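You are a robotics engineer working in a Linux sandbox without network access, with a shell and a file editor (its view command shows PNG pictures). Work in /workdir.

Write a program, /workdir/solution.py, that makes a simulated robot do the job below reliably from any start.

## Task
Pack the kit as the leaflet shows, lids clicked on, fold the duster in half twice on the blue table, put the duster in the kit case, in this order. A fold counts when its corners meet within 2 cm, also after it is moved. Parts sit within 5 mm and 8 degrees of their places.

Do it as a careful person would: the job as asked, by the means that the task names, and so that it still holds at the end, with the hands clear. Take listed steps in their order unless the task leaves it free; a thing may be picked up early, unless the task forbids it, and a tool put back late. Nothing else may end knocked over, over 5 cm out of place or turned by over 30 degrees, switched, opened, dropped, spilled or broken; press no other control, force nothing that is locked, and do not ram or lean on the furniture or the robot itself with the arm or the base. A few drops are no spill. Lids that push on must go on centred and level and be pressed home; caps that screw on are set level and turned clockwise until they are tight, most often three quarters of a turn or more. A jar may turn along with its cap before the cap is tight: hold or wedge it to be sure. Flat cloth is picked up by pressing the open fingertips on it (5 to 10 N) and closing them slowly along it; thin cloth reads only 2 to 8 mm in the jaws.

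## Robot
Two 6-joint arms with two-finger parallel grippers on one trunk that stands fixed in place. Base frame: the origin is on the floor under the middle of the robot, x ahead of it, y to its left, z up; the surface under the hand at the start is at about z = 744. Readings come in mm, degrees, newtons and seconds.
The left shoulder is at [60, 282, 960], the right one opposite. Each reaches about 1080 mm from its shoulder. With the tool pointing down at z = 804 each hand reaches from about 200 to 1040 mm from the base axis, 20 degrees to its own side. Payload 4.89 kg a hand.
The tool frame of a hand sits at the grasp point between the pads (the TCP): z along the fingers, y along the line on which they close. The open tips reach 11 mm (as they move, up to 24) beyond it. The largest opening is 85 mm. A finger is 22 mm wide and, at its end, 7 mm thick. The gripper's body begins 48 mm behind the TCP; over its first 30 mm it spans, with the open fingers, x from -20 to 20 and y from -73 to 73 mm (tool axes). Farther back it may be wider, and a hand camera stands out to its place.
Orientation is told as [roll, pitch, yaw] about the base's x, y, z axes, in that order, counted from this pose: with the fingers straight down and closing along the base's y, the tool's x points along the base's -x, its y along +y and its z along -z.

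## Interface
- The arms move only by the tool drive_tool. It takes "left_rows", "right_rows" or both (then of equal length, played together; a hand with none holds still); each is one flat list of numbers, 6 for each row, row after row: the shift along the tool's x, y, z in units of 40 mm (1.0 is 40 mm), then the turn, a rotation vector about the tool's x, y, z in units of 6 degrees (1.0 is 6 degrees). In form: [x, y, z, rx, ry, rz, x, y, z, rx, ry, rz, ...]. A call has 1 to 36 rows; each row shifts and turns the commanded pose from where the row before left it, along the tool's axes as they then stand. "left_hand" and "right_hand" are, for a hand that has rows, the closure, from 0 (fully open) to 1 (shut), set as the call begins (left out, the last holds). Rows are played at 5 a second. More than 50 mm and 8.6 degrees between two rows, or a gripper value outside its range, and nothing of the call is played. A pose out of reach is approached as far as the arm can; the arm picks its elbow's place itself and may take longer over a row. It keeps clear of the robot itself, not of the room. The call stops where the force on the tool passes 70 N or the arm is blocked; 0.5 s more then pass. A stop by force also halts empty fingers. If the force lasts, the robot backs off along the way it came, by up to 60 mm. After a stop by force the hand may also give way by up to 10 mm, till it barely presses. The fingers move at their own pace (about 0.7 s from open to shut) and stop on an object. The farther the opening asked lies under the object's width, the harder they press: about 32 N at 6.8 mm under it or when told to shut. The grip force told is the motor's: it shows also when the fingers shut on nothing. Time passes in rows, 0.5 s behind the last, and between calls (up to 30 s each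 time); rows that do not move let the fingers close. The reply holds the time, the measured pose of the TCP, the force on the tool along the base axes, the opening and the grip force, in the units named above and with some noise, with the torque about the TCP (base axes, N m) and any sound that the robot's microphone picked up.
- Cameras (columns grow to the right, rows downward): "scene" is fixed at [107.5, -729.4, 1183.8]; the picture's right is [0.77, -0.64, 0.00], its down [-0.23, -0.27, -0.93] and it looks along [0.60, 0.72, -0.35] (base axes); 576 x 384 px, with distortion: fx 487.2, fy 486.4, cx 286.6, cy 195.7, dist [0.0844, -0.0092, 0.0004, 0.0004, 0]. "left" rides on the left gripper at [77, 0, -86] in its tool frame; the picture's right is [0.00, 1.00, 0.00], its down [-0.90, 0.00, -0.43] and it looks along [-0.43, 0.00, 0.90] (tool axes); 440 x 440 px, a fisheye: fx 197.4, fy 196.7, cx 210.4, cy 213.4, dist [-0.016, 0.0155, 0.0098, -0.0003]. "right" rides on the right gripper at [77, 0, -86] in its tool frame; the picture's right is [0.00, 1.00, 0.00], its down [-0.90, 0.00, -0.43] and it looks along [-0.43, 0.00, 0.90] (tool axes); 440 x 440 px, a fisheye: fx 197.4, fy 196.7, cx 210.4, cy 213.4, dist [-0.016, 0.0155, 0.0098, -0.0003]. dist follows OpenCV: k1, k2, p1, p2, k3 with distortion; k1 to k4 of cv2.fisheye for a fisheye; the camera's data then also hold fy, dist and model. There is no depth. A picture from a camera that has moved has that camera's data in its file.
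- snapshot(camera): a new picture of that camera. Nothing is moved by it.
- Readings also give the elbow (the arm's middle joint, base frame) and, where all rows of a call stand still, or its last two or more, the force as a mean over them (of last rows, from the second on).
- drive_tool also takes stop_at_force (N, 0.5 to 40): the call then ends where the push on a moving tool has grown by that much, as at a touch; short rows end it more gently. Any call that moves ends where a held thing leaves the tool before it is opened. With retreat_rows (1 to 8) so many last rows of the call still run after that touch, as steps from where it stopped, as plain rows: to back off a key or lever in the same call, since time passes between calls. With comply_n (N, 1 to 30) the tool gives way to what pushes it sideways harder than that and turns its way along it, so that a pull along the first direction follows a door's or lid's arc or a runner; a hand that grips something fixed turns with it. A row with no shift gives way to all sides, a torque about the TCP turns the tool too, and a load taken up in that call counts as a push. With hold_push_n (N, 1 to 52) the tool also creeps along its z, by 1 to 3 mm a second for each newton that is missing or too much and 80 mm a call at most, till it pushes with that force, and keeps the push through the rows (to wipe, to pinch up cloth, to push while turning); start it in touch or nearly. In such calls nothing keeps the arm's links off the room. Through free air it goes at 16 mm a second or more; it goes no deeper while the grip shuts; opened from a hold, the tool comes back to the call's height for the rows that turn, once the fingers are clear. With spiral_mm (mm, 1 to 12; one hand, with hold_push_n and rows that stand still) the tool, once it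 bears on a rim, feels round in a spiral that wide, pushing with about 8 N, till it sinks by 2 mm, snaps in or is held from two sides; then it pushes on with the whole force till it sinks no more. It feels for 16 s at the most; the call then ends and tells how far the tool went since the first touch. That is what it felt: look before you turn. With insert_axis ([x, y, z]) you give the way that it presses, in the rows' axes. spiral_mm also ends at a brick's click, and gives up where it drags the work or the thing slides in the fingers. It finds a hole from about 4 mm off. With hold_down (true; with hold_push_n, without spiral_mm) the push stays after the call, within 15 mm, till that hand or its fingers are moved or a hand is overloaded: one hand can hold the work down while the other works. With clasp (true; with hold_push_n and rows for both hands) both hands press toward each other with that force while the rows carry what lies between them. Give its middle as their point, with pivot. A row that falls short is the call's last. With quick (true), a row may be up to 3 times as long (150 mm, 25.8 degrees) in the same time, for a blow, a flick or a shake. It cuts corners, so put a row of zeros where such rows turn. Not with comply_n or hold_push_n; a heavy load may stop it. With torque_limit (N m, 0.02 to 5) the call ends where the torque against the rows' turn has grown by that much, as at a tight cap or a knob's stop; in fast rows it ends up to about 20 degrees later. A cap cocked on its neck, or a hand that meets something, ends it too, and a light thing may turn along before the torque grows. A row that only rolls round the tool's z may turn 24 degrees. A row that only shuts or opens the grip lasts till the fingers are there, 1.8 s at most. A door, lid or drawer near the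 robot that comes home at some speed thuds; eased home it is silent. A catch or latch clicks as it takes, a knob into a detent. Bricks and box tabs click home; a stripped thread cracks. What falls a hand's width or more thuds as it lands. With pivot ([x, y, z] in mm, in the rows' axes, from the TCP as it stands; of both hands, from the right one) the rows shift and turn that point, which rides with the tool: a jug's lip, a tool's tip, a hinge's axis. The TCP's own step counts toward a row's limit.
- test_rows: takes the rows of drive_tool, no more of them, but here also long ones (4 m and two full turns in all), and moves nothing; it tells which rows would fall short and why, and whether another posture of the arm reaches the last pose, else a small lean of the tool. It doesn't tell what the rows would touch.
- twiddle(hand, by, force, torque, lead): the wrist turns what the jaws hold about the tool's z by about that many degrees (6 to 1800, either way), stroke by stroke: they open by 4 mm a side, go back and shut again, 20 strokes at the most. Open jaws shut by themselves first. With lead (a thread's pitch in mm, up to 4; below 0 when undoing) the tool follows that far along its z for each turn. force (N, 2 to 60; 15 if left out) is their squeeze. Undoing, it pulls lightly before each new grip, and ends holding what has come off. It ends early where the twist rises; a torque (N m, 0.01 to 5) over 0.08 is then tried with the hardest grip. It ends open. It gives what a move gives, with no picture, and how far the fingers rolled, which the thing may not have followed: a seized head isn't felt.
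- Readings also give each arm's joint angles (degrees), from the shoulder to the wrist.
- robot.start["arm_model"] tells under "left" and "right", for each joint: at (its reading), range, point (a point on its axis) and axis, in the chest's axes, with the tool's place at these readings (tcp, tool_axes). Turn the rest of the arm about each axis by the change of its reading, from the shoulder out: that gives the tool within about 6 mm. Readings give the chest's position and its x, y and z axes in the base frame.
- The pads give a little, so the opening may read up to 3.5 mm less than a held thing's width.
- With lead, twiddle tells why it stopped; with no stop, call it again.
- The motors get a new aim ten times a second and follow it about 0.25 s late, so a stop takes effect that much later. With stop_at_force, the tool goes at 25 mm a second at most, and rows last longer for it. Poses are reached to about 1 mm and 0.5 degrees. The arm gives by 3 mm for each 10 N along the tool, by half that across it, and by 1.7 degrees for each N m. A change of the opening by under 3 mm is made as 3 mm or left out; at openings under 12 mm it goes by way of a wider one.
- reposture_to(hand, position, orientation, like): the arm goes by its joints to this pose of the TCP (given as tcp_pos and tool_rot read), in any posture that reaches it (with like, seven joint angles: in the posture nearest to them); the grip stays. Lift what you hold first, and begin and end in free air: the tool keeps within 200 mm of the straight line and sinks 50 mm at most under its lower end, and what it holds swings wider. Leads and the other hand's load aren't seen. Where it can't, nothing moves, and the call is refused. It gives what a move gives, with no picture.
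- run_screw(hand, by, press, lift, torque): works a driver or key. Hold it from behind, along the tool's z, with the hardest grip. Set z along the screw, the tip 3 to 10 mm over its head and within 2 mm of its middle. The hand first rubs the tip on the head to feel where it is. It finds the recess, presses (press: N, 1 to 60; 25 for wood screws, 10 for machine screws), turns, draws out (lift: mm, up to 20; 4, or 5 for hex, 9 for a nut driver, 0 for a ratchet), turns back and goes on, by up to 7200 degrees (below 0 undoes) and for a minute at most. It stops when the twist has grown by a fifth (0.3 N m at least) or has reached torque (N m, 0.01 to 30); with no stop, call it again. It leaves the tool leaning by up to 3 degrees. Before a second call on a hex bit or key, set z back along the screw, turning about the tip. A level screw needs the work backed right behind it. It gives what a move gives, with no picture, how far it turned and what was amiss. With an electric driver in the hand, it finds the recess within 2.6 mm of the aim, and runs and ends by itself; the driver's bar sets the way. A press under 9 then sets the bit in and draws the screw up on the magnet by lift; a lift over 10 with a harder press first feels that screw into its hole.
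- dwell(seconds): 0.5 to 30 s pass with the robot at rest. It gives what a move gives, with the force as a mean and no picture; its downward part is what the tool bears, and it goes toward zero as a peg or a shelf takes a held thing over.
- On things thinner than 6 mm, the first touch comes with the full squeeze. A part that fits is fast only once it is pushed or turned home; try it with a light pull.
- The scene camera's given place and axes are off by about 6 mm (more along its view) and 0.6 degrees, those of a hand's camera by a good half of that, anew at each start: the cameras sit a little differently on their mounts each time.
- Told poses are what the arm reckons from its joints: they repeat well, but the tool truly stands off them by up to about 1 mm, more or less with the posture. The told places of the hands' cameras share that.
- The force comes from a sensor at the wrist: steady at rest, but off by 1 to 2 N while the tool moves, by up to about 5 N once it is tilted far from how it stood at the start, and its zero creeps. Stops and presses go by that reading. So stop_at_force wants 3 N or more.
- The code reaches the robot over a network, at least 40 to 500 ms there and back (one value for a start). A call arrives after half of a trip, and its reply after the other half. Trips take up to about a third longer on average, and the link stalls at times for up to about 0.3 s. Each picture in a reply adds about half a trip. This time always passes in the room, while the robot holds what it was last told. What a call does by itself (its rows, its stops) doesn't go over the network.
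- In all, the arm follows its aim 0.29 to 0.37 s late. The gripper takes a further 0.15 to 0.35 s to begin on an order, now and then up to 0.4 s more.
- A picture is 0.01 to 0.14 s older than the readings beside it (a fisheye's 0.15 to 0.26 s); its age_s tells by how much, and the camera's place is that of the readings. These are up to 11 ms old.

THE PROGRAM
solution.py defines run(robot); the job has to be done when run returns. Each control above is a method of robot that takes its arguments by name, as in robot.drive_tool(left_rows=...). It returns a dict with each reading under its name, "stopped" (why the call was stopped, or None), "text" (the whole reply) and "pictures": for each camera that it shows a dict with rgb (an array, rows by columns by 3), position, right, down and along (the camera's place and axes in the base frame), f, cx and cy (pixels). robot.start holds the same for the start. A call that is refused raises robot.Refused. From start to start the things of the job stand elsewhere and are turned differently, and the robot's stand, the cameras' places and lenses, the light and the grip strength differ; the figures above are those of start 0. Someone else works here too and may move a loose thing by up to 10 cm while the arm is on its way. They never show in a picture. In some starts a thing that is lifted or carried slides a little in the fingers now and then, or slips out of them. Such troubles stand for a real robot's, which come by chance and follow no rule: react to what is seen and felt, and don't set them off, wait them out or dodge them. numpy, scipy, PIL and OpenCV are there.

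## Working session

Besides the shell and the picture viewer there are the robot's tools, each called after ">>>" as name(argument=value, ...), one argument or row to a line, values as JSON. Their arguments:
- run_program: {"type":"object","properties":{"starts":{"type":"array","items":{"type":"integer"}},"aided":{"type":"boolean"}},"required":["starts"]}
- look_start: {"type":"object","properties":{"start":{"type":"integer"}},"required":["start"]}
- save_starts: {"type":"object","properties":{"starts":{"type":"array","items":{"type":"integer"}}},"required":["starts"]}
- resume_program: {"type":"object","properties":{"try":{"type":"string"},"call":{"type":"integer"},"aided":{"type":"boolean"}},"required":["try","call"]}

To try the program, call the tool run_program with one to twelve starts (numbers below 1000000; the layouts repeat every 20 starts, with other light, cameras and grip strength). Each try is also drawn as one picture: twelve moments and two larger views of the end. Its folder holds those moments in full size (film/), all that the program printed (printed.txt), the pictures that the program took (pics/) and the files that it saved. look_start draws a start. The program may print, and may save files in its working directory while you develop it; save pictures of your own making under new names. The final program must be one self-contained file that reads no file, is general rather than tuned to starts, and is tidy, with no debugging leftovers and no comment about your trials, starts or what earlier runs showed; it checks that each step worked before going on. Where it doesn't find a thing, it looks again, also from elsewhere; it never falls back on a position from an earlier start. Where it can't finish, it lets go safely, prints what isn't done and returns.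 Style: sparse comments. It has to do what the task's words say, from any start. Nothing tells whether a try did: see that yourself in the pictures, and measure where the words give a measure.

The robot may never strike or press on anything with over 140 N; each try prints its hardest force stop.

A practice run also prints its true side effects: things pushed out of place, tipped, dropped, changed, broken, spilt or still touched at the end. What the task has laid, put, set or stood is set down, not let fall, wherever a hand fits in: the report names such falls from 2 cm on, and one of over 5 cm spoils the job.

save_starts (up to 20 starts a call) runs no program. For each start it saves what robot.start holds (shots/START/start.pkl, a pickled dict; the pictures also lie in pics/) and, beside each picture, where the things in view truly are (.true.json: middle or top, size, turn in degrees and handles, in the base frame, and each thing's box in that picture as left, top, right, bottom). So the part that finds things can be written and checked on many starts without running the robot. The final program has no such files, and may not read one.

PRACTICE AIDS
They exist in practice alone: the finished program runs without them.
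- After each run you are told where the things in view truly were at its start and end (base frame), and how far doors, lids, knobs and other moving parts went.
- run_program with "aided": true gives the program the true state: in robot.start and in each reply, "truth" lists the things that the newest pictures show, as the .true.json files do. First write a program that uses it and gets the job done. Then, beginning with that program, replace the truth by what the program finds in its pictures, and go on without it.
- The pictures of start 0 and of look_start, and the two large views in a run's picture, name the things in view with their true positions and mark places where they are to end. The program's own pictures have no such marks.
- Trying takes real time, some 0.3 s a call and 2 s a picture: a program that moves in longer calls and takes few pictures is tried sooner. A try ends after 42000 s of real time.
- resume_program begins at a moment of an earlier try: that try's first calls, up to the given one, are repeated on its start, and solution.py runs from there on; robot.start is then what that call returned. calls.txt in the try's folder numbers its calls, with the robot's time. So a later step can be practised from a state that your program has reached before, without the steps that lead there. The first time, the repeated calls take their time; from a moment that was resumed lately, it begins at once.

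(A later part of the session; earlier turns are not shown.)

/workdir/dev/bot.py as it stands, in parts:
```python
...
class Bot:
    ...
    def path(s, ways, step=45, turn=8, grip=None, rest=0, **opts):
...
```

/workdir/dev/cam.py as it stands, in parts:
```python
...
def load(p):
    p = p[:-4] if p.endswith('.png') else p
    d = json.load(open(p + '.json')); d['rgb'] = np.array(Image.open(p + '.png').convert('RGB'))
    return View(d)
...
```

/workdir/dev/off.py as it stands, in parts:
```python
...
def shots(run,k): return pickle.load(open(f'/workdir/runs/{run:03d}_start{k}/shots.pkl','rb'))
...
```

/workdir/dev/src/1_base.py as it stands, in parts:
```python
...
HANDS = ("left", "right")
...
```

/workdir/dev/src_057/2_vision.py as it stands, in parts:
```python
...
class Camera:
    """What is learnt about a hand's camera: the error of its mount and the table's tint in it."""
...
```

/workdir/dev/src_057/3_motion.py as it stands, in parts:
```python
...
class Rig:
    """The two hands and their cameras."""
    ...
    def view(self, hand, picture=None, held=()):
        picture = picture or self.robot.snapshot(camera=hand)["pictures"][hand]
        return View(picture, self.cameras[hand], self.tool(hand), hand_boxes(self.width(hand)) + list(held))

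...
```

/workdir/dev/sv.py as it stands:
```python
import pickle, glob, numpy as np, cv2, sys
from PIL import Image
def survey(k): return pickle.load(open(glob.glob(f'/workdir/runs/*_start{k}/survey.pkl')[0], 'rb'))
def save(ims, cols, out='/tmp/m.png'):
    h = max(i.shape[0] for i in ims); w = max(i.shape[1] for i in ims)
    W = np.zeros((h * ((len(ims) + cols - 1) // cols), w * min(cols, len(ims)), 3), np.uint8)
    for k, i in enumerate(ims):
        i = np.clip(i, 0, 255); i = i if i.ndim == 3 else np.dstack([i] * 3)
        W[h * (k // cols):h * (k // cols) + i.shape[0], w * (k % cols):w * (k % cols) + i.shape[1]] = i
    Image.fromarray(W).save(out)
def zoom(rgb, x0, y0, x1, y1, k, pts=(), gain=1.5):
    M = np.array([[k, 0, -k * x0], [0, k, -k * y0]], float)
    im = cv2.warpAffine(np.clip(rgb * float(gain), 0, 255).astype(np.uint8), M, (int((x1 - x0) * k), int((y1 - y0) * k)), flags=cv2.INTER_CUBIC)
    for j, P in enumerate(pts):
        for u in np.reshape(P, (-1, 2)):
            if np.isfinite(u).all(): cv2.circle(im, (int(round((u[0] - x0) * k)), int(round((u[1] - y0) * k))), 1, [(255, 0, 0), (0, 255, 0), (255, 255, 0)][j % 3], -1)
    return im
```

```bash
cd /workdir; cat dev/src/5_pack.py dev/src/8_dbg.py dev/src/9_run.py; cat dev/build.py
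```

```text
class Packer:
    """Puts the parts in their places in the case. Heights of feet are counted from the table."""

    def __init__(self, room):
        self.room, self.rig, self.size = room, room.rig, room.size
        self.holder, self.pitch = None, 0

    def girth(self, part):
        return 2 * part.shape.half[0] * self.size

    def holds(self, hand, part):
        return hand == self.holder and -7.5 < self.rig.width(hand) - self.girth(part) < 7

    def grasp_pose(self, part, xy, foot, yaw):
        z = self.room.z + foot + part.hold * self.size - tip_gain(self.girth(part))
        return vec(xy[:2], z, yaw, self.pitch * toward(yaw))

    def cramp(self, hand, xy, yaw):
        """The room that the arm lacks at this grasp, and the pitch of the fingers that makes it least."""
        lacks = {pitch: max(-elbow_room(hand, vec(xy, self.room.z + 25, yaw, pitch * toward(yaw))), 0)
                 for pitch in (0, -12, 12, -20, 20, -28, 28)}
        return min(lacks.values()), min(lacks, key=lacks.get)

    def freest_yaw(self, hand, part, spot):
        """The yaw at which the open hand has most room around the part."""
        ahead, half = heading(hand, spot.xy), min(self.girth(part) + 20, 85) / 2
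        yaws = ahead + np.arange(-150, 151, 10) if part.shape.round else wrap(spot.yaw + vec(90, 270), ahead)
        points = self.room.obstacles(part) - vec(spot.xy, spot.floor + part.hold * self.size)
        boxes = [((-11, -half - 9, 0), (11, half + 9, 99)), ((-20, -half - 30, 28), (20, half + 30, 199)),
                 ((-45, -73, 70), (45, 73, 199)), ((-105, -25, 88), (0, 25, 199))]

        def room_at(yaw):
            local = points @ spin(0, 0, yaw)
            gap = min(np.maximum(low - local, local - high).max(1).min() for low, high in boxes)
            return min(gap, 25) - abs(yaw - ahead) / 30 - 99 * (abs(yaw - ahead) > 160) - self.cramp(hand, spot.xy, yaw)[0]

        return max(yaws, key=room_at)

    def carry(self, hand, part, goal, clearance=20):
        """Takes the held part to the goal by the lowest way."""
        room, start, points = self.room, self.rig.pose(hand), self.room.obstacles(part)
        radius, hold = norm(part.shape.points[:, :2]).max() * self.size, part.hold * self.size
        ground = self.grasp_pose(part, goal, 0, 0)[2]
        sag = np.clip(part.shape.height * self.size - hold - clearance, 2, 25)  # it may slide in the fingers
        t = np.linspace(0, 1, 3 + int(max(norm(goal[:2] - start[:2]) / 20, abs(goal[3] - start[3]) / 7)))[:, None]
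        ways = []
        for bend in np.arange(-180, 181, 45):
            way = start + (goal - start) * t
            way[:, :2] += left_of(unit(goal[:2] - start[:2])) * bend * 4 * t * (1 - t)
            headroom = np.interp(cdist(way[:, :2], points[:, :2]), vec(radius + 22, radius + 34, 90, 112, 125),
                                 vec(-sag, hold + 30, hold + 70, hold + 88, 250))
            foot = np.maximum(points[:, 2] - headroom, 0).max(1) + clearance
            way[:, 2] = ground + foot
            astray = (np.maximum(90 - room.table_coordinates(way)[:, 0], 0) + np.maximum(distance(hand, way) - 890, 0)
                      + np.maximum(330 - distance(hand, way), 0))
            ways.append((norm(np.diff(way[:, :2], axis=0)) @ (foot + astray)[1:], way))
        way = min(ways, key=lambda w: w[0])[1]
        way[-1, 2] = max(way[-1, 2], goal[2])
        self.rig.move({hand: way}, step=28, rest=1)
        if not self.holds(hand, part):
            raise Trouble(f"the {part.name} slipped from the fingers")

    def sight(self, hand, part, spot, within):
        """Checks in a new picture that the part is still there, and tells exactly where."""
        view, z = self.rig.view(hand), self.room.z
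        places = spot.xy + grid((-within, -within), (within, within), 2).reshape(-1, 2)
        options = []
        for tilt in (0,) if part.shape is LID else (0, 90):
            match, score = best_match([view], part, places, z, self.size, tilt, spot.floor)
            place, share = fit_solid(view, part.shape, vec(match.xy, z + spot.floor), match.yaw, self.size, tilt)
            options.append((match, place, score, share))
            if share > 0.6:
                break
        spot, place, score, share = max(options, key=lambda o: o[2] + o[3] - o[0].tilt / 450)
        dbg_pick(self.room, hand, part, place, score, share, within)  #D
        if score < 0.4:
            raise Trouble(f"the {part.name} is not where it was")
        return spot._replace(xy=place[:2], yaw=place[2]) if share > 0.4 else spot

    def pick(self, hand, part):
        rig, room = self.rig, self.room
        room.park(OTHER[hand])
        spot, here = room.spots[part.name], rig.pose(hand)
        yaw = self.freest_yaw(hand, part, spot)
        self.pitch = self.cramp(hand, spot.xy, yaw)[1]
        over = vec(spot.xy + 60 * toward(yaw), room.z + 125 * self.size, yaw, self.pitch * toward(yaw))
        rig.move({hand: [vec(here[:2], max(here[2], over[2]), here[3:]), over]}, grip=self.girth(part) + 20, rest=1)
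        spot = room.spots[part.name] = self.sight(hand, part, spot, 20)
        if spot.tilt:
            self.stand_up(hand, part, spot)
            raise Trouble(f"the {part.name} had fallen over")
        grasp = self.grasp_pose(part, spot.xy, spot.floor, yaw if part.shape.round else wrap(spot.yaw + 90, yaw, 180))
        top = room.z + spot.floor + part.shape.height * self.size
        rig.move({hand: [vec(grasp[:2], over[2], grasp[3:]), vec(grasp[:2], top + 10, grasp[3:])]}, step=35, rest=1)
        if norm(self.sight(hand, part, spot, 14).xy - spot.xy) > 10 + spot.floor:
            raise Trouble(f"the {part.name} has been moved")
        self.seize(hand, part, grasp)

    def seize(self, hand, part, grasp, short=3):
        if self.rig.move({hand: grasp}, step=5, stop_at_force=6) and self.rig.pose(hand)[2] > grasp[2] + short:
            raise Trouble(f"the fingers met something at the {part.name}")
        self.rig.stay([hand], 1, grip=self.girth(part) - 10)
        self.holder = hand
        if not self.holds(hand, part):
            raise Trouble(f"the fingers missed the {part.name}")

    def lower(self, hand, goal):
        """Goes down till the touch; tells how far above the goal it came."""
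        self.rig.move({hand: goal - vec(0, 0, 8, 0, 0, 0)}, step=3, stop_at_force=4)
        return self.rig.pose(hand)[2] - goal[2]

    def let_go(self, hand, part):
        self.rig.stay([hand], 1, grip=self.girth(part) + 9)
        self.holder = None
        self.rig.shift([hand], UP * ((part.shape.height - part.hold) * self.size + 18), step=20)

    def free_place(self, hand, part, near, clearance=85):
        """Bare table that both this hand and the packing hand reach."""
        room = self.room
        cells = room.cells[::4, ::4].reshape(-1, 2)
        free = np.minimum(ndimage.distance_transform_edt(np.pad(room.bare, 1))[1:-1:4, 1:-1:4].ravel() * 3,
                          cdist(cells, self.room.obstacles(part)[:, :2]).min(1))
        far = np.maximum(np.maximum(distance(hand, cells), distance(room.packer, cells)), 1230 - cells[:, 0])
        return cells[(np.minimum(free, clearance) - np.maximum(far, 850) - norm(cells - near) / 50).argmax()]

    def set_down(self, hand, part, clearance=20):
        xy = self.free_place(hand, part, self.rig.pose(hand)[:2])
        yaw = (heading(hand, xy) + heading(self.room.packer, xy)) / 2
        self.carry(hand, part, self.grasp_pose(part, xy, 0, yaw), clearance)
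        self.lower(hand, self.grasp_pose(part, xy, 0, yaw))
        self.let_go(hand, part)
        self.room.spots[part.name] = Spot(xy, yaw + 90, 0, 0.0)

    def stand_up(self, hand, part, spot):
        """Takes a lying part with the fingers leaning toward its foot, and sets it down turned upright."""
        rig, room = self.rig, self.room
        ahead, height = heading(hand, spot.xy), part.shape.height * self.size
        yaw, hold = np.clip(wrap(spot.yaw + 180, ahead), ahead - 168, ahead + 168), max(0.4 * height, 13)
        grasp = vec(spot.xy + toward(yaw) * (height / 2 - hold), room.z + spot.floor + 7, yaw, 30 * toward(yaw))
        rig.move({hand: [grasp + vec(0, 0, 120, 0, 0, 0), grasp + vec(0, 0, 60, 0, 0, 0)]}, rest=1)
        self.seize(hand, part, grasp, short=12)
        xy = self.free_place(hand, part, room.on_table(150, 0), 140)
        yaw = heading(hand, xy) + 90 * SIDE[hand]
        goal = vec(xy, room.z + hold, yaw, -60 * toward(yaw))
        rig.move({hand: [grasp + vec(0, 0, 110, 0, 0, 0), goal + vec(0, 0, 90, 0, 0, 0), goal + vec(0, 0, 30, 0, 0, 0)]},
                 step=25)
        self.lower(hand, goal - vec(0, 0, 10, 0, 0, 0))
        rig.stay([hand], 1, grip=self.girth(part) + 20)
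        self.holder = None
        rig.shift([hand], -70 * rig.tool(hand)[1][:, 2], step=15)
        rig.move({hand: [rig.pose(hand) + vec(0, 0, 120, 0, 0, 0), vec(xy, room.z + 200, yaw, 0, 0)]})

    def put(self, hand, part):
        rig, room = self.rig, self.room
        xy, seat = room.in_case(part.along, ROW), part.seat * self.size
        yaw = wrap(room.case[2] + (0 if part.shape.round else 90), heading(hand, xy), 180)
        self.carry(hand, part, self.grasp_pose(part, xy, seat + 34, yaw))
        half, foot = part.shape.half[::-1] * self.size + 2, TIP - tip_gain(self.girth(part)) + part.hold * self.size
        view = rig.view(hand, held=[(vec(-half, foot - part.shape.height * self.size - 2), vec(half, foot + 2))])
        if not room.track_case([view]):
            raise Trouble("the case is not where it was")
        goal = self.grasp_pose(part, room.in_case(part.along, ROW), seat, wrap(room.case[2], yaw, 90))
        dbg_put(room, hand, part, goal, foot)  #D
        rig.move({hand: vec(goal[:2], min(rig.pose(hand)[2], goal[2] + 24 + part.shape.height / 3), goal[3:])}, step=15, rest=1)
        high = self.lower(hand, goal)
        dbg("high", part.name, high)  #D
        for radius in (3, 6):
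            if 3.5 < high < 15 * self.size:
                rig.stay([hand], 3, hold_push_n=10, spiral_mm=radius)
                high, before = rig.pose(hand)[2] - goal[2], high
                dbg("spiral", part.name, rig.pose(hand)[:3] - goal[:3])  #D
                if high < before - 3:
                    break
        if not -6 < high < 10:
            raise Trouble(f"the {part.name} does not go in")
        self.let_go(hand, part)
        self.press(hand, part)

    def press(self, hand, part):
        """Feels with shut fingertips that the part is down, and clicks a lid on."""
        rig, pose = self.rig, self.rig.pose(hand)
        top = vec(pose[:2], self.room.z + (part.seat + part.shape.height) * self.size, pose[3], 0, 0)
        rig.stay([hand], 1, grip=0)
        high = self.lower(hand, top)
        home = abs(high) < 3 and not part.on
        dbg("top", part.name, high)  #D
        if part.on and abs(high) < 4:
            for force in (35, 52):
                rig.stay([hand], 8, hold_push_n=force)
                home = "snap" in rig.now["text"] or "click" in rig.now["text"]
                dbg("pressed", part.name, force, rig.pose(hand)[:3] - top[:3], home)  #D
                if home:
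                    break
            home = home or rig.pose(hand)[2] - top[2] < 0.8
        rig.shift([hand], UP * (15 + 0.46 * rig.force(hand)[2]), step=15)
        if not home:
            rig.stay([hand], 1, grip=self.girth(part) + 16)
            self.seize(hand, part, self.grasp_pose(part, top, part.seat * self.size + high, top[3]))
            raise Trouble(f"the {part.name} is not home")

    def recover(self, part):
        """Sets down what a hand still holds and takes the hands up."""
        for hand in HANDS:
            if self.holds(hand, part):
                self.set_down(hand, part, 45)
        self.rig.rise(HANDS, self.room.z + 200)

    def pack(self, part):
        room, hand = self.room, self.room.packer
        for attempt in range(9):
            try:
                if attempt:
                    self.recover(part)
                    room.look_again(attempt, part)
                if part.name not in room.spots:
                    raise Trouble(f"the {part.name} was not found")
                own, other = (distance(h, room.spots[part.name].xy) for h in (hand, OTHER[hand]))
                self.pick(OTHER[hand] if own > max(890, other) or other < 300 else hand, part)
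                if self.holder != hand or self.pitch:
                    self.set_down(self.holder, part)
                    self.pick(hand, part)
                self.put(hand, part)
                room.packed.append(part.name)
                return
            except FAULTS as trouble:
                reason = trouble
                dbg("TROUBLE", part.name, trouble)  #D
                pass  #D
        self.recover(part)
        raise reason
import pickle, time
np.set_printoptions(precision=2, suppress=True, linewidth=260)
NAMES = {'black jar': 'black cream jar', 'brown jar': 'brown cream jar', 'black lid': 'black jar lid', 'brown lid': 'brown jar lid', 'brush': 'suede brush', 'bottle': 'cleaner bottle', 'cap': 'bottle cap'}
TRUTH, SHOTS = {}, []
RNG = np.random.default_rng()
INJECT = {}
def dbg(*a):
    with open("log.txt", "a") as f: print(*[round(float(x), 2) if isinstance(x, (float, np.floating)) else x for x in a], file=f)
class Spy:
    def __init__(s, robot):
        s.robot, s.start, s.Refused, s.last = robot, robot.start, robot.Refused, robot.start; s.note(robot.start)
        if all(h in (robot.start.get('pictures') or {}) for h in HANDS):
            for h in HANDS: s.shot(h, robot.start)
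        else: s.start = s.last = robot.dwell(seconds=0.5)
    def note(s, r):
        for t in r.get('truth') or []: TRUTH[t['name'] + ('_top' if 'top' in t else '')] = t
    def shot(s, h, r):
        SHOTS.append(dict(hand=h, pic=r['pictures'][h], now={k: v for k, v in s.last.items() if k not in ('pictures', 'text', 'truth')}, T=dict(TRUTH), tag=''))
    def snapshot(s, camera):
        r = s.robot.snapshot(camera=camera); s.note(r); s.shot(camera, r); dbg('  #%d' % (len(SHOTS) - 1), camera); return r
    def __getattr__(s, name):
        def call(**k):
            import sys
            if 0 and sys._getframe(3).f_code.co_name == 'carry' and sys._getframe(4).f_code.co_name == 'put':
                part = sys._getframe(3).f_locals['part']; rows = k['right_rows']; n = len(rows) // 6
                if n < 36 and n > 3 and INJECT.pop(part.name, 0):
                    cut = 6 * max(1, n - 4 - int(RNG.integers(0, 12))); w = s.last['right_gripper_width']
                    s.robot.drive_tool(right_rows=rows[:cut]); s.robot.drive_tool(right_rows=rows[cut:cut + 18], right_hand=1 - (w + 6) / 85)
                    r = s.last = s.robot.drive_tool(right_rows=[0, 0, -.5, 0, 0, 0] * 3, right_hand=1 - (w - 9) / 85); r['stopped'] = 'injected'; return r
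            r = s.last = getattr(s.robot, name)(**k); s.note(r)
            hs = [h for h in HANDS if h + '_rows' in k] or HANDS
            extra = [l[:110] for l in r['text'].split('\n') if not l.startswith(('left_', 'right_', 'chest', 'time', 'truth')) and 'joints allow' not in l]
            dbg('    %.1f' % r['time'], *['%s=%.2f' % (a[:9], b) for a, b in k.items() if 'rows' not in a], *['%s %s %s F%s w%.1f' % (h[0], r[h + '_tcp_pos'], r[h + '_tool_rot'], r[h + '_force'], r[h + '_gripper_width']) for h in hs], *extra)
            return r
        return call
def tag(name, **k): SHOTS and SHOTS[-1].update(tag=name, **k)
def dbg_save():
    pickle.dump(SHOTS, open('shots.pkl', 'wb'))
def state(room): return dict(z=room.z, size=room.size, case=room.case, errors={h: c.error.copy() for h, c in room.rig.cameras.items()}, tints={h: c.tint for h, c in room.rig.cameras.items()}, packed=list(room.packed), front=room.front, inward=room.inward, depth=room.depth, length=room.length)
def dbg_parts(room, views):
    tag('survey', room=state(room))
    if not TRUTH: return
    c, t = TRUTH['kit case'], TRUTH['blue table_top']; n = toward(wrap(t['yaw'], 0, 90))
    dbg('SURVEY dz', room.z - t['top'][2], 'case', room.case[:2] - c['centre'][:2], wrap(room.case[2] - c['yaw']), 'ds', 100 * room.size - c['size'][0] / 2.48, 'front', room.table_coordinates(vec(t['top'][:2]) - n * t['size'][1] / 2), bearing(room.inward) - bearing(n), room.depth, room.length,
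        'parts', [int(norm(room.spots[n].xy - TRUTH[m]['centre'][:2])) if n in room.spots else None for n, m in NAMES.items() if n not in room.packed])
def dbg_lost(room, part, options):
    tag('lost', part=part.name, room=state(room))
    if not TRUTH: return
    t = TRUTH[NAMES[part.name]]
    dbg('LOST', part.name, 'true tilt', t['tilt'], 'foot', t['foot_top_z'][0] - room.z, 'casegap', room.gap_to_case(vec(t['centre'])), [(int(norm(s.xy - t['centre'][:2])), s.tilt, int(s.floor), round(float(c), 2)) for s, c in sorted(options, key=lambda o: -o[1])[:4]])
def dbg_pick(room, hand, part, place, score, share, within):
    tag('pick' if within > 10 else 'near', part=part.name, room=state(room))
    if TRUTH: dbg('PICK' if within > 10 else 'NEAR', hand, part.name, (place[:2] - TRUTH[NAMES[part.name]]['centre'][:2]) @ room.rig.tool(hand)[1][:2, :2], score, share)
def dbg_put(room, hand, part, goal, foot):
    tag('put', part=part.name, room=state(room))
    if not TRUTH: return
    p, R = room.rig.tool(hand); t = TRUTH[NAMES[part.name]]
    dbg('HELD', part.name, (t['centre'] - p) @ R - UP * (foot - part.shape.height * room.size / 2), t.get('tilt'))
def dbg_done(room, part):
    tag('done', part=part.name, room=state(room))
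    if not TRUTH: return
    t = TRUTH[NAMES[part.name]]
    dbg('DONE', part.name, t['centre'] - vec(room.in_case(part.along, ROW), room.z + (part.seat + part.shape.height / 2) * room.size), t.get('tilt'))
TOPS = []
def true_corners(room):
    if 'duster' not in TRUTH: return None
    C = np.array(TRUTH['duster']['own_corners']); return np.c_[room.table_coordinates(C), C[:, 2] - room.z]
def spreads(C): D = cdist(C, C); return ' '.join('%d%d:%d' % (i, j, D[i, j]) for i in range(4) for j in range(i))
def dbg_sheet(f, view, sheet, whole):
    room = f.room; tag('sheet', room=state(room), middle=f.middle, held_line=f.held_line, lane=f.lane)
    c = sheet.middle if sheet else f.middle; G = grid(c - 230, c + 230, 1)[::-1, ::-1]
    im = np.clip(pixels(view.rgb, view.project(at_height(G, room.z + 2))) * 1.2, 0, 255).astype(np.uint8).copy()
    px = lambda q: (int(round(c[1] + 230 - q[1])), int(round(c[0] + 230 - q[0])))
    for q in (sheet.outline[::3] if sheet else []): cv2.circle(im, px(q), 0, (0, 0, 0), -1)
    if TRUTH:
        for i, q in enumerate(TRUTH['duster']['own_corners']): cv2.circle(im, px(q), 4, (255, 0, 0), 1); cv2.putText(im, str(i), (px(q)[0] + 6, px(q)[1]), 0, .6, (255, 0, 0), 2)
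        C = true_corners(room); dbg('SHEET', len(TOPS), whole, int(sheet.area) if sheet else 0, C.round().astype(int).tolist(), spreads(C), TRUTH['duster']['lies_open'])
    TOPS.append((im, px)); cv2.imwrite('top%02d.png' % (len(TOPS) - 1), im[..., ::-1])
def dbg_flat(f, corners, raised, missing):
    if not TRUTH: return dbg('FLAT', raised, missing)
    C = np.array(TRUTH['duster']['own_corners']); C = C[cdist(corners, C[:, :2]).argmin(1)]
    dbg('FLAT', raised.round(), missing.round(), 'z', (C[:, 2] - f.room.z).round(), 'off', norm(C[:, :2] - corners).round())
def dbg_plan(name, poses):
    im, px = TOPS[-1]; dbg('PLAN', name, *poses.values(), gap_between_arms(poses) if len(poses) > 1 else '')
    for h, p in poses.items(): e = left_of(toward(p[3])) * 18; cv2.line(im, px(p[:2] - e), px(p[:2] + e), (0, 0, 255) if h == 'left' else (255, 0, 255), 3)
    cv2.putText(im, name, (5, 450), 0, .9, (255, 255, 255), 2); cv2.imwrite('top%02d.png' % (len(TOPS) - 1), im[..., ::-1])
def dbg_hang(f, name, value):
    if not TRUTH: return dbg('HANG', name, value)
    f.rig.robot.snapshot(camera='right'); tag('hang'); C = true_corners(f.room)
    dbg('HANG', name, value, 'tip', f.rig.pose('right')[2] - f.room.z, C.round().astype(int).tolist(), spreads(C))
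def resume_room(robot, run):
    import os
    k = int(os.getcwd().split('start')[-1]); SH = pickle.load(open('/workdir/runs/%03d_start%d/shots.pkl' % (run, k), 'rb'))
    st = [s['room'] for s in SH if 'room' in s][-1]; rig = Rig(robot); room = Room.__new__(Room); room.rig, room.packer = rig, 'right'
    for h in HANDS: rig.cameras[h].error, rig.cameras[h].tint = st['errors'][h].copy(), st['tints'][h]
    room.__dict__.update(st); vs = []; T = dict(TRUTH); TRUTH.clear()
    for s in SH[2:8]: rig.now = s['now']; vs.append(rig.view(s['hand'], s['pic']))
    room.find_parts(vs); rig.now = robot.start; TRUTH.update(T); return room
def surveyed(rig):
    room = Room(rig)
    for attempt in range(3):
        try:
            room.survey(attempt)
            return room
        except FAULTS as trouble:
            reason = trouble
            dbg("TROUBLE", "survey", trouble)  #D
    raise reason


def give_up(rig):
    """Lowers what a hand still holds till it rests, lets go of it and takes the hands up."""
    for hand in HANDS:
        with contextlib.suppress(Trouble):
            if rig.width(hand) > 0.6 and rig.now[hand + "_finger_force"] > 8:
                rig.shift([hand], -400 * UP, step=5, stop_at_force=4)
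                rig.stay([hand], 2, grip=rig.width(hand) + 15)
            rig.shift([hand], 100 * UP, step=20)


def run(robot):
    robot = Spy(robot)  #D
    rig, to_do = Rig(robot), [*PARTS, "duster"]
    try:
        room = surveyed(rig)
        packer = Packer(room)
        for part in PARTS.values():
            packer.pack(part)
            to_do.remove(part.name)
        Folder(room).finish()
        for hand in HANDS:
            room.park(hand)
        print("Done: the kit is packed and the folded duster lies in the case.")
    except FAULTS as trouble:
        give_up(rig)
        print(f"Not done: {', '.join(to_do)} ({trouble}).")
    finally:  #D
        dbg_save()  #D
"""build.py [final] [out]: joins src/*.py; lines ending in #D and files named *dbg* are dropped in the final build"""
import glob, sys, re
final = 'final' in sys.argv
out = []
for f in sorted(glob.glob('/workdir/dev/src/*.py')):
    if final and 'dbg' in f: continue
    if 'exp' in sys.argv and '9_run' in f: f = '/workdir/dev/exp.py'
    t = ''.join(l for l in open(f) if not (final and l.rstrip().endswith('#D')))
    out.append(t.strip('\n'))
text = '\n\n\n'.join(out) + '\n'
compile(text, 'solution.py', 'exec')
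open('/workdir/solution.py', 'w').write(text)
print(len(text.split('\n')), 'lines')
```

```bash
cd /workdir; ls runs/063_start116 runs/063_start116/pics runs/063_start122; cat runs/063_start116/printed.txt; cat runs/063_start116/log.txt | head; cat dev/off.py; cat > /tmp/t.py <<'E'
import sys; sys.path.insert(0,'/workdir'); sys.path.insert(0,'/workdir/dev')
import pickle, numpy as np, cv2
ims=[]
for k in (116,122,117):
    S=pickle.load(open(f'/workdir/runs/063_start{k}/shots.pkl','rb'))
    print(k,len(S))
    ims.append(np.hstack([np.asarray(s['pic']['rgb'],np.uint8) for s in S[:2]]))
cv2.imwrite('/tmp/m.png',np.vstack(ims)[...,::-1])
E
python3 /tmp/t.py
```

```text
runs/063_start116:
calls.txt
film
film.png
log.txt
pics
printed.txt
shots.pkl
solution.py

runs/063_start116/pics:
000_left.json
000_left.png
000_right.json
000_right.png
000_scene.json
000_scene.png

runs/063_start122:
calls.txt
film
film.png
log.txt
pics
printed.txt
shots.pkl
solution.py
Not done: black jar, brown jar, black lid, brown lid, brush, bottle, cap, duster (the blue table is not in view).
    2.0 l [606.6, 450.4, 1150.4] [0.0, 0.0, 0.0] F[-0.4, -0.5, -0.2] w85.3
    3.9 r [544.5, -130.4, 1166.2] [0.1, 0.0, 0.0] F[-0.3, 0.0, -0.1] w85.3
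"""offline access to runs/X/shots.pkl"""
import sys, glob, pickle, os, time; sys.path[:0]=['/workdir','/workdir/dev']
import solution as S_
from solution import *
from sv import save, zoom
S_.dbg=lambda *a: None
def loud(): S_.dbg=lambda *a: print('  ',*a)
def shots(run,k): return pickle.load(open(f'/workdir/runs/{run:03d}_start{k}/shots.pkl','rb'))
def starts(run): return sorted(int(d.split('start')[-1]) for d in glob.glob(f'/workdir/runs/{run:03d}_start*'))
def room_at(SH,i):
    st=next((s['room'] for s in SH[i::-1] if 'room' in s),None) or next(s['room'] for s in SH if 'room' in s)
    rig=Rig.__new__(Rig); rig.cameras={h:Camera() for h in HANDS}; room=Room.__new__(Room); room.rig=rig; room.packer='right'
    for h in HANDS: rig.cameras[h].error=st['errors'][h].copy(); rig.cameras[h].tint=st['tints'][h]
    room.__dict__.update(st); return room
def view_of(room,s,**k):
    room.rig.now=s['now']; return room.rig.view(s['hand'],s['pic'],**k)
116 2
122 2
117 99
```

View /tmp/m.png

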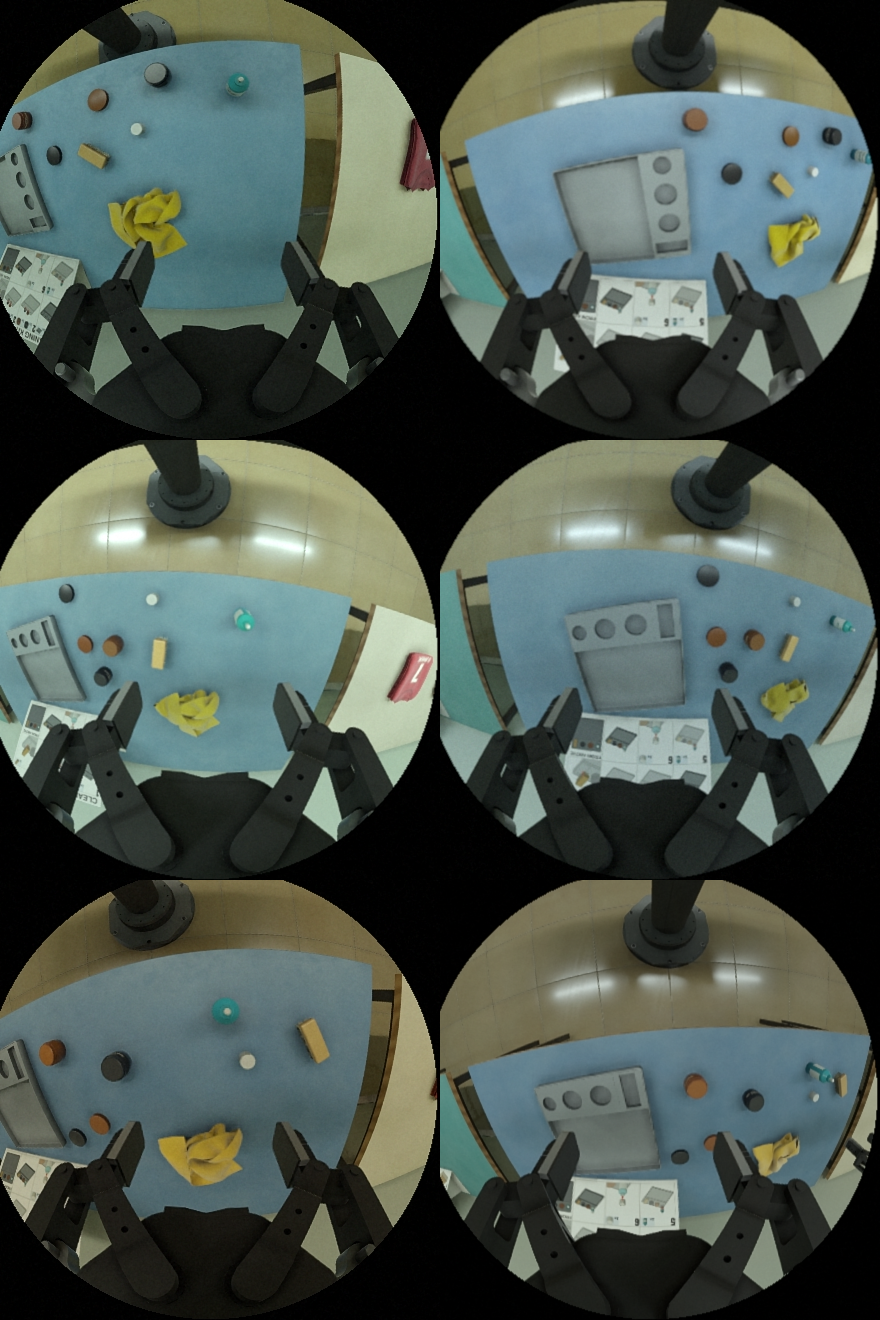

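```bash
cd /workdir; cat > /tmp/t.py <<'E'
import sys; sys.path.insert(0,'/workdir/dev')
from off import *
import glob
seen={}
for d in sorted(glob.glob('/workdir/runs/*_start*')):
    k=int(d.split('start')[-1])
    if k in seen or not os.path.exists(d+'/shots.pkl'): continue
    try: SH=pickle.load(open(d+'/shots.pkl','rb'))
    except Exception: continue
    if len(SH)<2 or SH[0]['now'].get('time',1)>0.1: continue
    seen[k]=SH[:2]
pickle.dump(seen,open('/workdir/dev/startpics.pkl','wb'))
for k,SH in sorted(seen.items()):
    out=[]
    for s in SH:
        rig=Rig.__new__(Rig); rig.cameras={h:Camera() for h in HANDS}; rig.now=s['now']
        v=rig.view(s['hand'],s['pic'])
        ch=v.chroma[20:230:3,60:360:3].reshape(-1,2)
        b=ch[ch[:,0]<-0.1]
        body=np.median(v.chroma[360:410,150:270].reshape(-1,2),0)
        out.append((np.median(b,0).round(2),len(b),((ch[:,0]<-0.1)&(ch[:,1]<0.12)).sum(),body.round(2)))
    print(k,*[' '.join(map(str,o)) for o in out],sep=' | ')
E
python3 /tmp/t.py | awk 'NR%3==0 || /^116|^122/'
```

```text
30 | [-0.29  0.02] 2146 2146 [0.1  0.05] | [-0.22  0.05] 1702 1702 [0.29 0.11]
33 | [-0.38  0.05] 4015 3977 [0.03 0.1 ] | [-0.39  0.03] 3345 3345 [0.01 0.08]
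36 | [-0.27  0.03] 4155 4112 [0.12 0.06] | [-0.23  0.06] 3034 3033 [0.13 0.08]
39 | [-0.3   0.09] 2544 2504 [0.06 0.08] | [-0.26  0.03] 3532 3532 [0.07 0.04]
42 | [-0.31  0.02] 3605 3565 [0.08 0.07] | [-0.25  0.08] 3189 3188 [0.16 0.1 ]
45 | [-0.18  0.01] 4000 3956 [0.29 0.06] | [-0.3   0.04] 2517 2517 [0.12 0.07]
48 | [-0.41  0.04] 2326 2281 [0.04 0.08] | [-0.29  0.02] 2215 2215 [0.11 0.05]
51 | [-0.39  0.  ] 4596 4556 [0.03 0.03] | [-0.33  0.  ] 1772 1764 [0.09 0.03]
54 | [-0.38  0.07] 3915 3868 [-0.    0.05] | [-0.3   0.06] 3366 3366 [0.16 0.04]
62 | [-0.32 -0.05] 2893 2871 [0.11 0.  ] | [-0.32  0.01] 3387 3387 [0.1  0.05]
65 | [-0.25 -0.01] 4092 4036 [0.22 0.05] | [-0.21  0.  ] 2610 2610 [0.19 0.03]
68 | [-0.31 -0.02] 2037 1996 [0.15 0.04] | [-0.28 -0.01] 3460 3460 [0.09 0.05]
71 | [-0.35  0.03] 2295 2252 [0.09 0.03] | [-0.3   0.07] 1484 1478 [0.08 0.05]
74 | [-0.23  0.06] 5489 5437 [0.14 0.06] | [-0.36 -0.02] 3176 3176 [ 0.06 -0.01]
77 | [-0.41  0.07] 2258 2190 [0.07 0.14] | [-0.34  0.06] 1860 1859 [0.2  0.11]
80 | [-0.28 -0.05] 4666 4666 [0.19 0.01] | [-0.25  0.  ] 3176 3147 [0.14 0.05]
85 | [-0.32  0.03] 4356 4320 [0.11 0.07] | [-0.41 -0.03] 3038 3038 [0.07 0.03]
88 | [-0.35  0.03] 1882 1830 [0.09 0.06] | [-0.27  0.08] 1925 1925 [0.25 0.11]
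91 | [-0.36  0.04] 1490 1475 [0.06 0.06] | [-0.49  0.02] 4014 4012 [-0.09  0.07]
96 | [-0.17  0.03] 4008 3968 [0.18 0.06] | [-0.21  0.06] 3187 3187 [0.15 0.09]
103 | [-0.25  0.02] 4492 4461 [0.06 0.05] | [-0.11  0.08] 361 309 [0.27 0.06]
106 | [-0.28 -0.02] 3554 3518 [ 0.08 -0.03] | [-0.22  0.08] 3286 3286 [0.14 0.07]
109 | [-0.34  0.02] 2994 2957 [0.13 0.06] | [-0.3   0.09] 2681 2679 [0.15 0.11]
112 | [-0.43  0.02] 2395 2366 [0.11 0.08] | [-0.23  0.07] 2037 2014 [0.2  0.13]
115 | [-0.3 -0. ] 4496 4469 [0.14 0.02] | [-0.23  0.06] 2543 2543 [0.22 0.08]
116 | [-0.4   0.15] 4476 57 [-0.01  0.13] | [-0.37  0.07] 3187 3183 [0.04 0.08]
118 | [-0.33  0.06] 3613 3570 [0.14 0.06] | [-0.4   0.05] 2188 2188 [0.08 0.06]
121 | [-0.23  0.11] 5533 4629 [0.09 0.1 ] | [-0.11  0.08] 376 376 [0.27 0.06]
122 | [-0.32  0.14] 2809 148 [0.01 0.13] | [-0.34  0.1 ] 3961 3878 [-0.05  0.11]
125 | [-0.31  0.01] 3947 3899 [0.24 0.09] | [-0.35  0.02] 2349 2349 [0.18 0.08]
133 | [-0.27  0.08] 3490 3453 [0.12 0.13] | [-0.18  0.06] 3350 3350 [0.19 0.09]
```

```bash
cd /workdir; cat dev/f2.py; python3 dev/f2.py 62 63
```

```text
"""f2.py RUN.. : the second fold in detail"""
import glob,re,sys,numpy as np
rows=[]
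for d in sorted(sum([glob.glob('/workdir/runs/%03d_*'%int(r)) for r in sys.argv[1:]],[])):
    L=[l for l in open(d+'/log.txt') if l[0]!=' ']
    C=lambda l:np.array(eval(re.search(r'\[\[.*\]\]',l)[0]),float)
    for i,l in enumerate(L):
        if not l.startswith('LIFT'): continue
        s=[x for x in L[:i] if x.startswith('SHEET')][-1]; c0=C(s); nxt=[]
        for x in L[i+1:]:
            nxt.append(x)
            if x.startswith('SHEET'): break
        if not nxt[-1].startswith('SHEET'): continue
        lay=sorted([sorted((a,(a+1)%4),key=lambda q:-c0[q,1]) for a in range(4) if np.linalg.norm(c0[a]-c0[(a+1)%4])>200],key=lambda p:c0[p,2].sum())
        P=[[float(v) for v in g.split()] for g in re.findall(r'\[([^\[\]]*?)\]',L[i-1])]
        o=[d[14:].replace('_start','/')+'/'+s.split()[1],l.strip()[5:],'lean %d/%d'%tuple(np.hypot(*p[4:]) for p in P),'top-bot depth %d'%(c0[lay[1],0].mean()-c0[lay[0],0].mean())]
        for x in nxt:
            if x.startswith(('HANG arch','HANG pinched')):
                c=C(x); o.append(x[5]+' '+' '.join('%d,%d'%(c0[a,1]-c[a,1],c[b,1]-c0[b,1]) for a,b in lay))
            if x.startswith('WIDTH'): o.append(x.strip()[6:]); w=eval(x[6:])[-1]
        o.append('=> %d'%max(int(v) for v in re.findall(r'\d\d:(\d+)',nxt[-1]))); rows.append((w,o))
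for w,o in sorted(rows): print(*o,sep=' | ')
062/107/17 | 24 | lean 17/17 | top-bot depth 3 | a 3,2 2,4 | p 17,16 27,17 | [3.2, 2.4] | => 23
062/109/6 | 24 | lean 17/17 | top-bot depth 1 | a 2,1 2,3 | p 14,15 15,28 | [5.6, 2.4] | => 39
063/120/14 | 37 | lean 17/17 | top-bot depth 2 | a 3,3 3,7 | p 14,2 16,21 | [2.1, 2.4] | => 195
063/123/14 | 37 | lean 17/17 | top-bot depth 2 | a 6,7 7,5 | p 16,22 16,25 | [3.5, 2.4] | => 45
062/110/14 | 24 | lean 17/17 | top-bot depth 3 | a 3,1 2,1 | p 20,12 19,18 | [5.0, 2.5] | => 24
062/114/5 | 33 | lean 17/17 | top-bot depth 2 | a 3,0 4,2 | p 12,-1 17,15 | [2.0, 2.5] | => 139
062/104/18 | 24 | lean 17/17 | top-bot depth 1 | a 1,4 2,3 | p 15,19 16,28 | [3.9, 2.8] | => 19
063/120/6 | 37 | lean 17/17 | top-bot depth 1 | a 2,7 1,7 | p 16,9 16,15 | [4.9, 2.8] | => 112
062/112/8 | 33 | lean 17/17 | top-bot depth 1 | a 3,3 3,3 | p 11,20 15,23 | [5.7, 3.0] | => 20
062/113/15 | 24 | lean 17/17 | top-bot depth 3 | a 4,3 3,4 | p 15,18 14,20 | [4.0, 3.1] | => 44
062/107/5 | 24 | lean 17/17 | top-bot depth 0 | a 1,2 2,2 | p 13,18 15,20 | [4.9, 3.2] | => 8
063/118/15 | 37 | lean 17/17 | top-bot depth 3 | a 3,5 3,9 | p 13,22 16,33 | [2.1, 3.2] | => 108
063/133/12 | 37 | lean 19/19 | top-bot depth 5 | a 7,10 9,10 | p 19,29 24,35 | [3.2, 3.2] | => 24
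063/133/6 | 37 | lean 17/17 | top-bot depth 0 | a 9,3 9,3 | p 29,7 31,13 | [2.0, 3.2] | => 42
062/106/15 | 24 | lean 17/17 | top-bot depth 1 | a 3,4 4,4 | p 19,14 35,15 | [4.8, 3.6] | => 13
063/117/6 | 37 | lean 17/17 | top-bot depth 3 | a 9,7 8,8 | p 23,15 31,16 | [4.0, 3.7] | => 20
062/104/6 | 33 | lean 17/17 | top-bot depth 3 | a 5,5 5,7 | p 17,16 34,17 | [3.7, 3.9] | => 12
063/119/13 | 37 | lean 17/17 | top-bot depth 1 | a 7,9 8,10 | p 30,30 32,32 | [2.5, 3.9] | => 28
063/119/20 | 37 | lean 17/17 | top-bot depth 3 | a 9,8 9,8 | p 22,15 34,15 | [3.9, 3.9] | => 15
063/119/4 | 37 | lean 17/17 | top-bot depth 1 | a 9,6 8,6 | p 17,22 18,25 | [3.1, 3.9] | => 10
062/105/5 | 24 | lean 17/17 | top-bot depth 2 | a 2,1 3,3 | p 20,13 27,15 | [4.8, 4.0] | => 12
063/125/14 | 37 | lean 17/17 | top-bot depth 0 | a 8,8 8,9 | p 32,26 35,31 | [3.2, 4.0] | => 15
063/127/10 | 37 | lean 17/17 | top-bot depth 4 | a 8,9 8,9 | p 20,19 30,20 | [3.1, 4.0] | => 14
063/127/4 | 37 | lean 17/17 | top-bot depth 1 | a 8,7 8,6 | p 30,15 40,14 | [3.6, 4.0] | => 12
062/108/13 | 24 | lean 17/17 | top-bot depth 1 | a 2,1 2,2 | p 22,11 27,14 | [4.9, 4.1] | => 10
062/110/5 | 24 | lean 17/17 | top-bot depth 0 | a 5,3 5,4 | p 16,21 16,30 | [3.2, 4.3] | => 9
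063/117/19 | 37 | lean 17/17 | top-bot depth 3 | a 7,8 7,9 | p 20,13 27,16 | [4.7, 4.3] | => 21
063/123/4 | 37 | lean 17/17 | top-bot depth 5 | a 6,9 7,10 | p 23,15 34,16 | [3.5, 4.3] | => 24
062/114/11 | 33 | lean 17/17 | top-bot depth 2 | a 6,6 6,7 | p 23,14 28,17 | [3.2, 4.5] | => 10
063/141/11 | 37 | lean 17/17 | top-bot depth -1 | a 6,10 5,9 | p 21,18 31,29 | [2.8, 4.5] | => 24
063/125/5 | 37 | lean 17/17 | top-bot depth 2 | a 7,8 7,9 | p 18,27 18,32 | [3.2, 4.8] | => 20
063/141/17 | 37 | lean 17/17 | top-bot depth 1 | a 7,5 7,6 | p 26,14 27,17 | [3.5, 4.8] | => 16
063/141/5 | 37 | lean 17/17 | top-bot depth 0 | a 9,7 8,7 | p 21,15 35,15 | [3.5, 4.8] | => 16
062/112/16 | 33 | lean 17/17 | top-bot depth 0 | a 6,6 6,7 | p 15,21 16,31 | [3.0, 4.9] | => 11
062/106/5 | 24 | lean 17/17 | top-bot depth 1 | a 3,4 3,3 | p 19,13 21,14 | [4.4, 5.1] | => 10
062/108/4 | 24 | lean 17/17 | top-bot depth 0 | a 2,3 2,2 | p 15,16 15,16 | [5.1, 5.7] | => 10
062/111/9 | 24 | lean 17/17 | top-bot depth 0 | a 3,4 3,4 | p 15,15 17,16 | [2.3, 6.0] | => 19
063/129/5 | 37 | lean 17/17 | top-bot depth 3 | a 5,6 7,7 | p 14,24 17,25 | [4.5, 6.1] | => 14
062/113/6 | 24 | lean 17/17 | top-bot depth 2 | a 3,5 4,5 | p 15,15 16,14 | [3.7, 6.5] | => 14
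062/115/6 | 24 | lean 17/17 | top-bot depth 1 | a 4,3 4,3 | p 19,13 29,14 | [3.1, 6.8] | => 10
063/123/22 | 37 | lean 17/17 | top-bot depth 5 | a 5,6 6,7 | p 15,16 17,16 | [3.5, 6.8] | => 14
063/118/5 | 37 | lean 17/17 | top-bot depth 1 | a 4,4 5,4 | p 12,17 12,17 | [4.4, 6.9] | => 10
```

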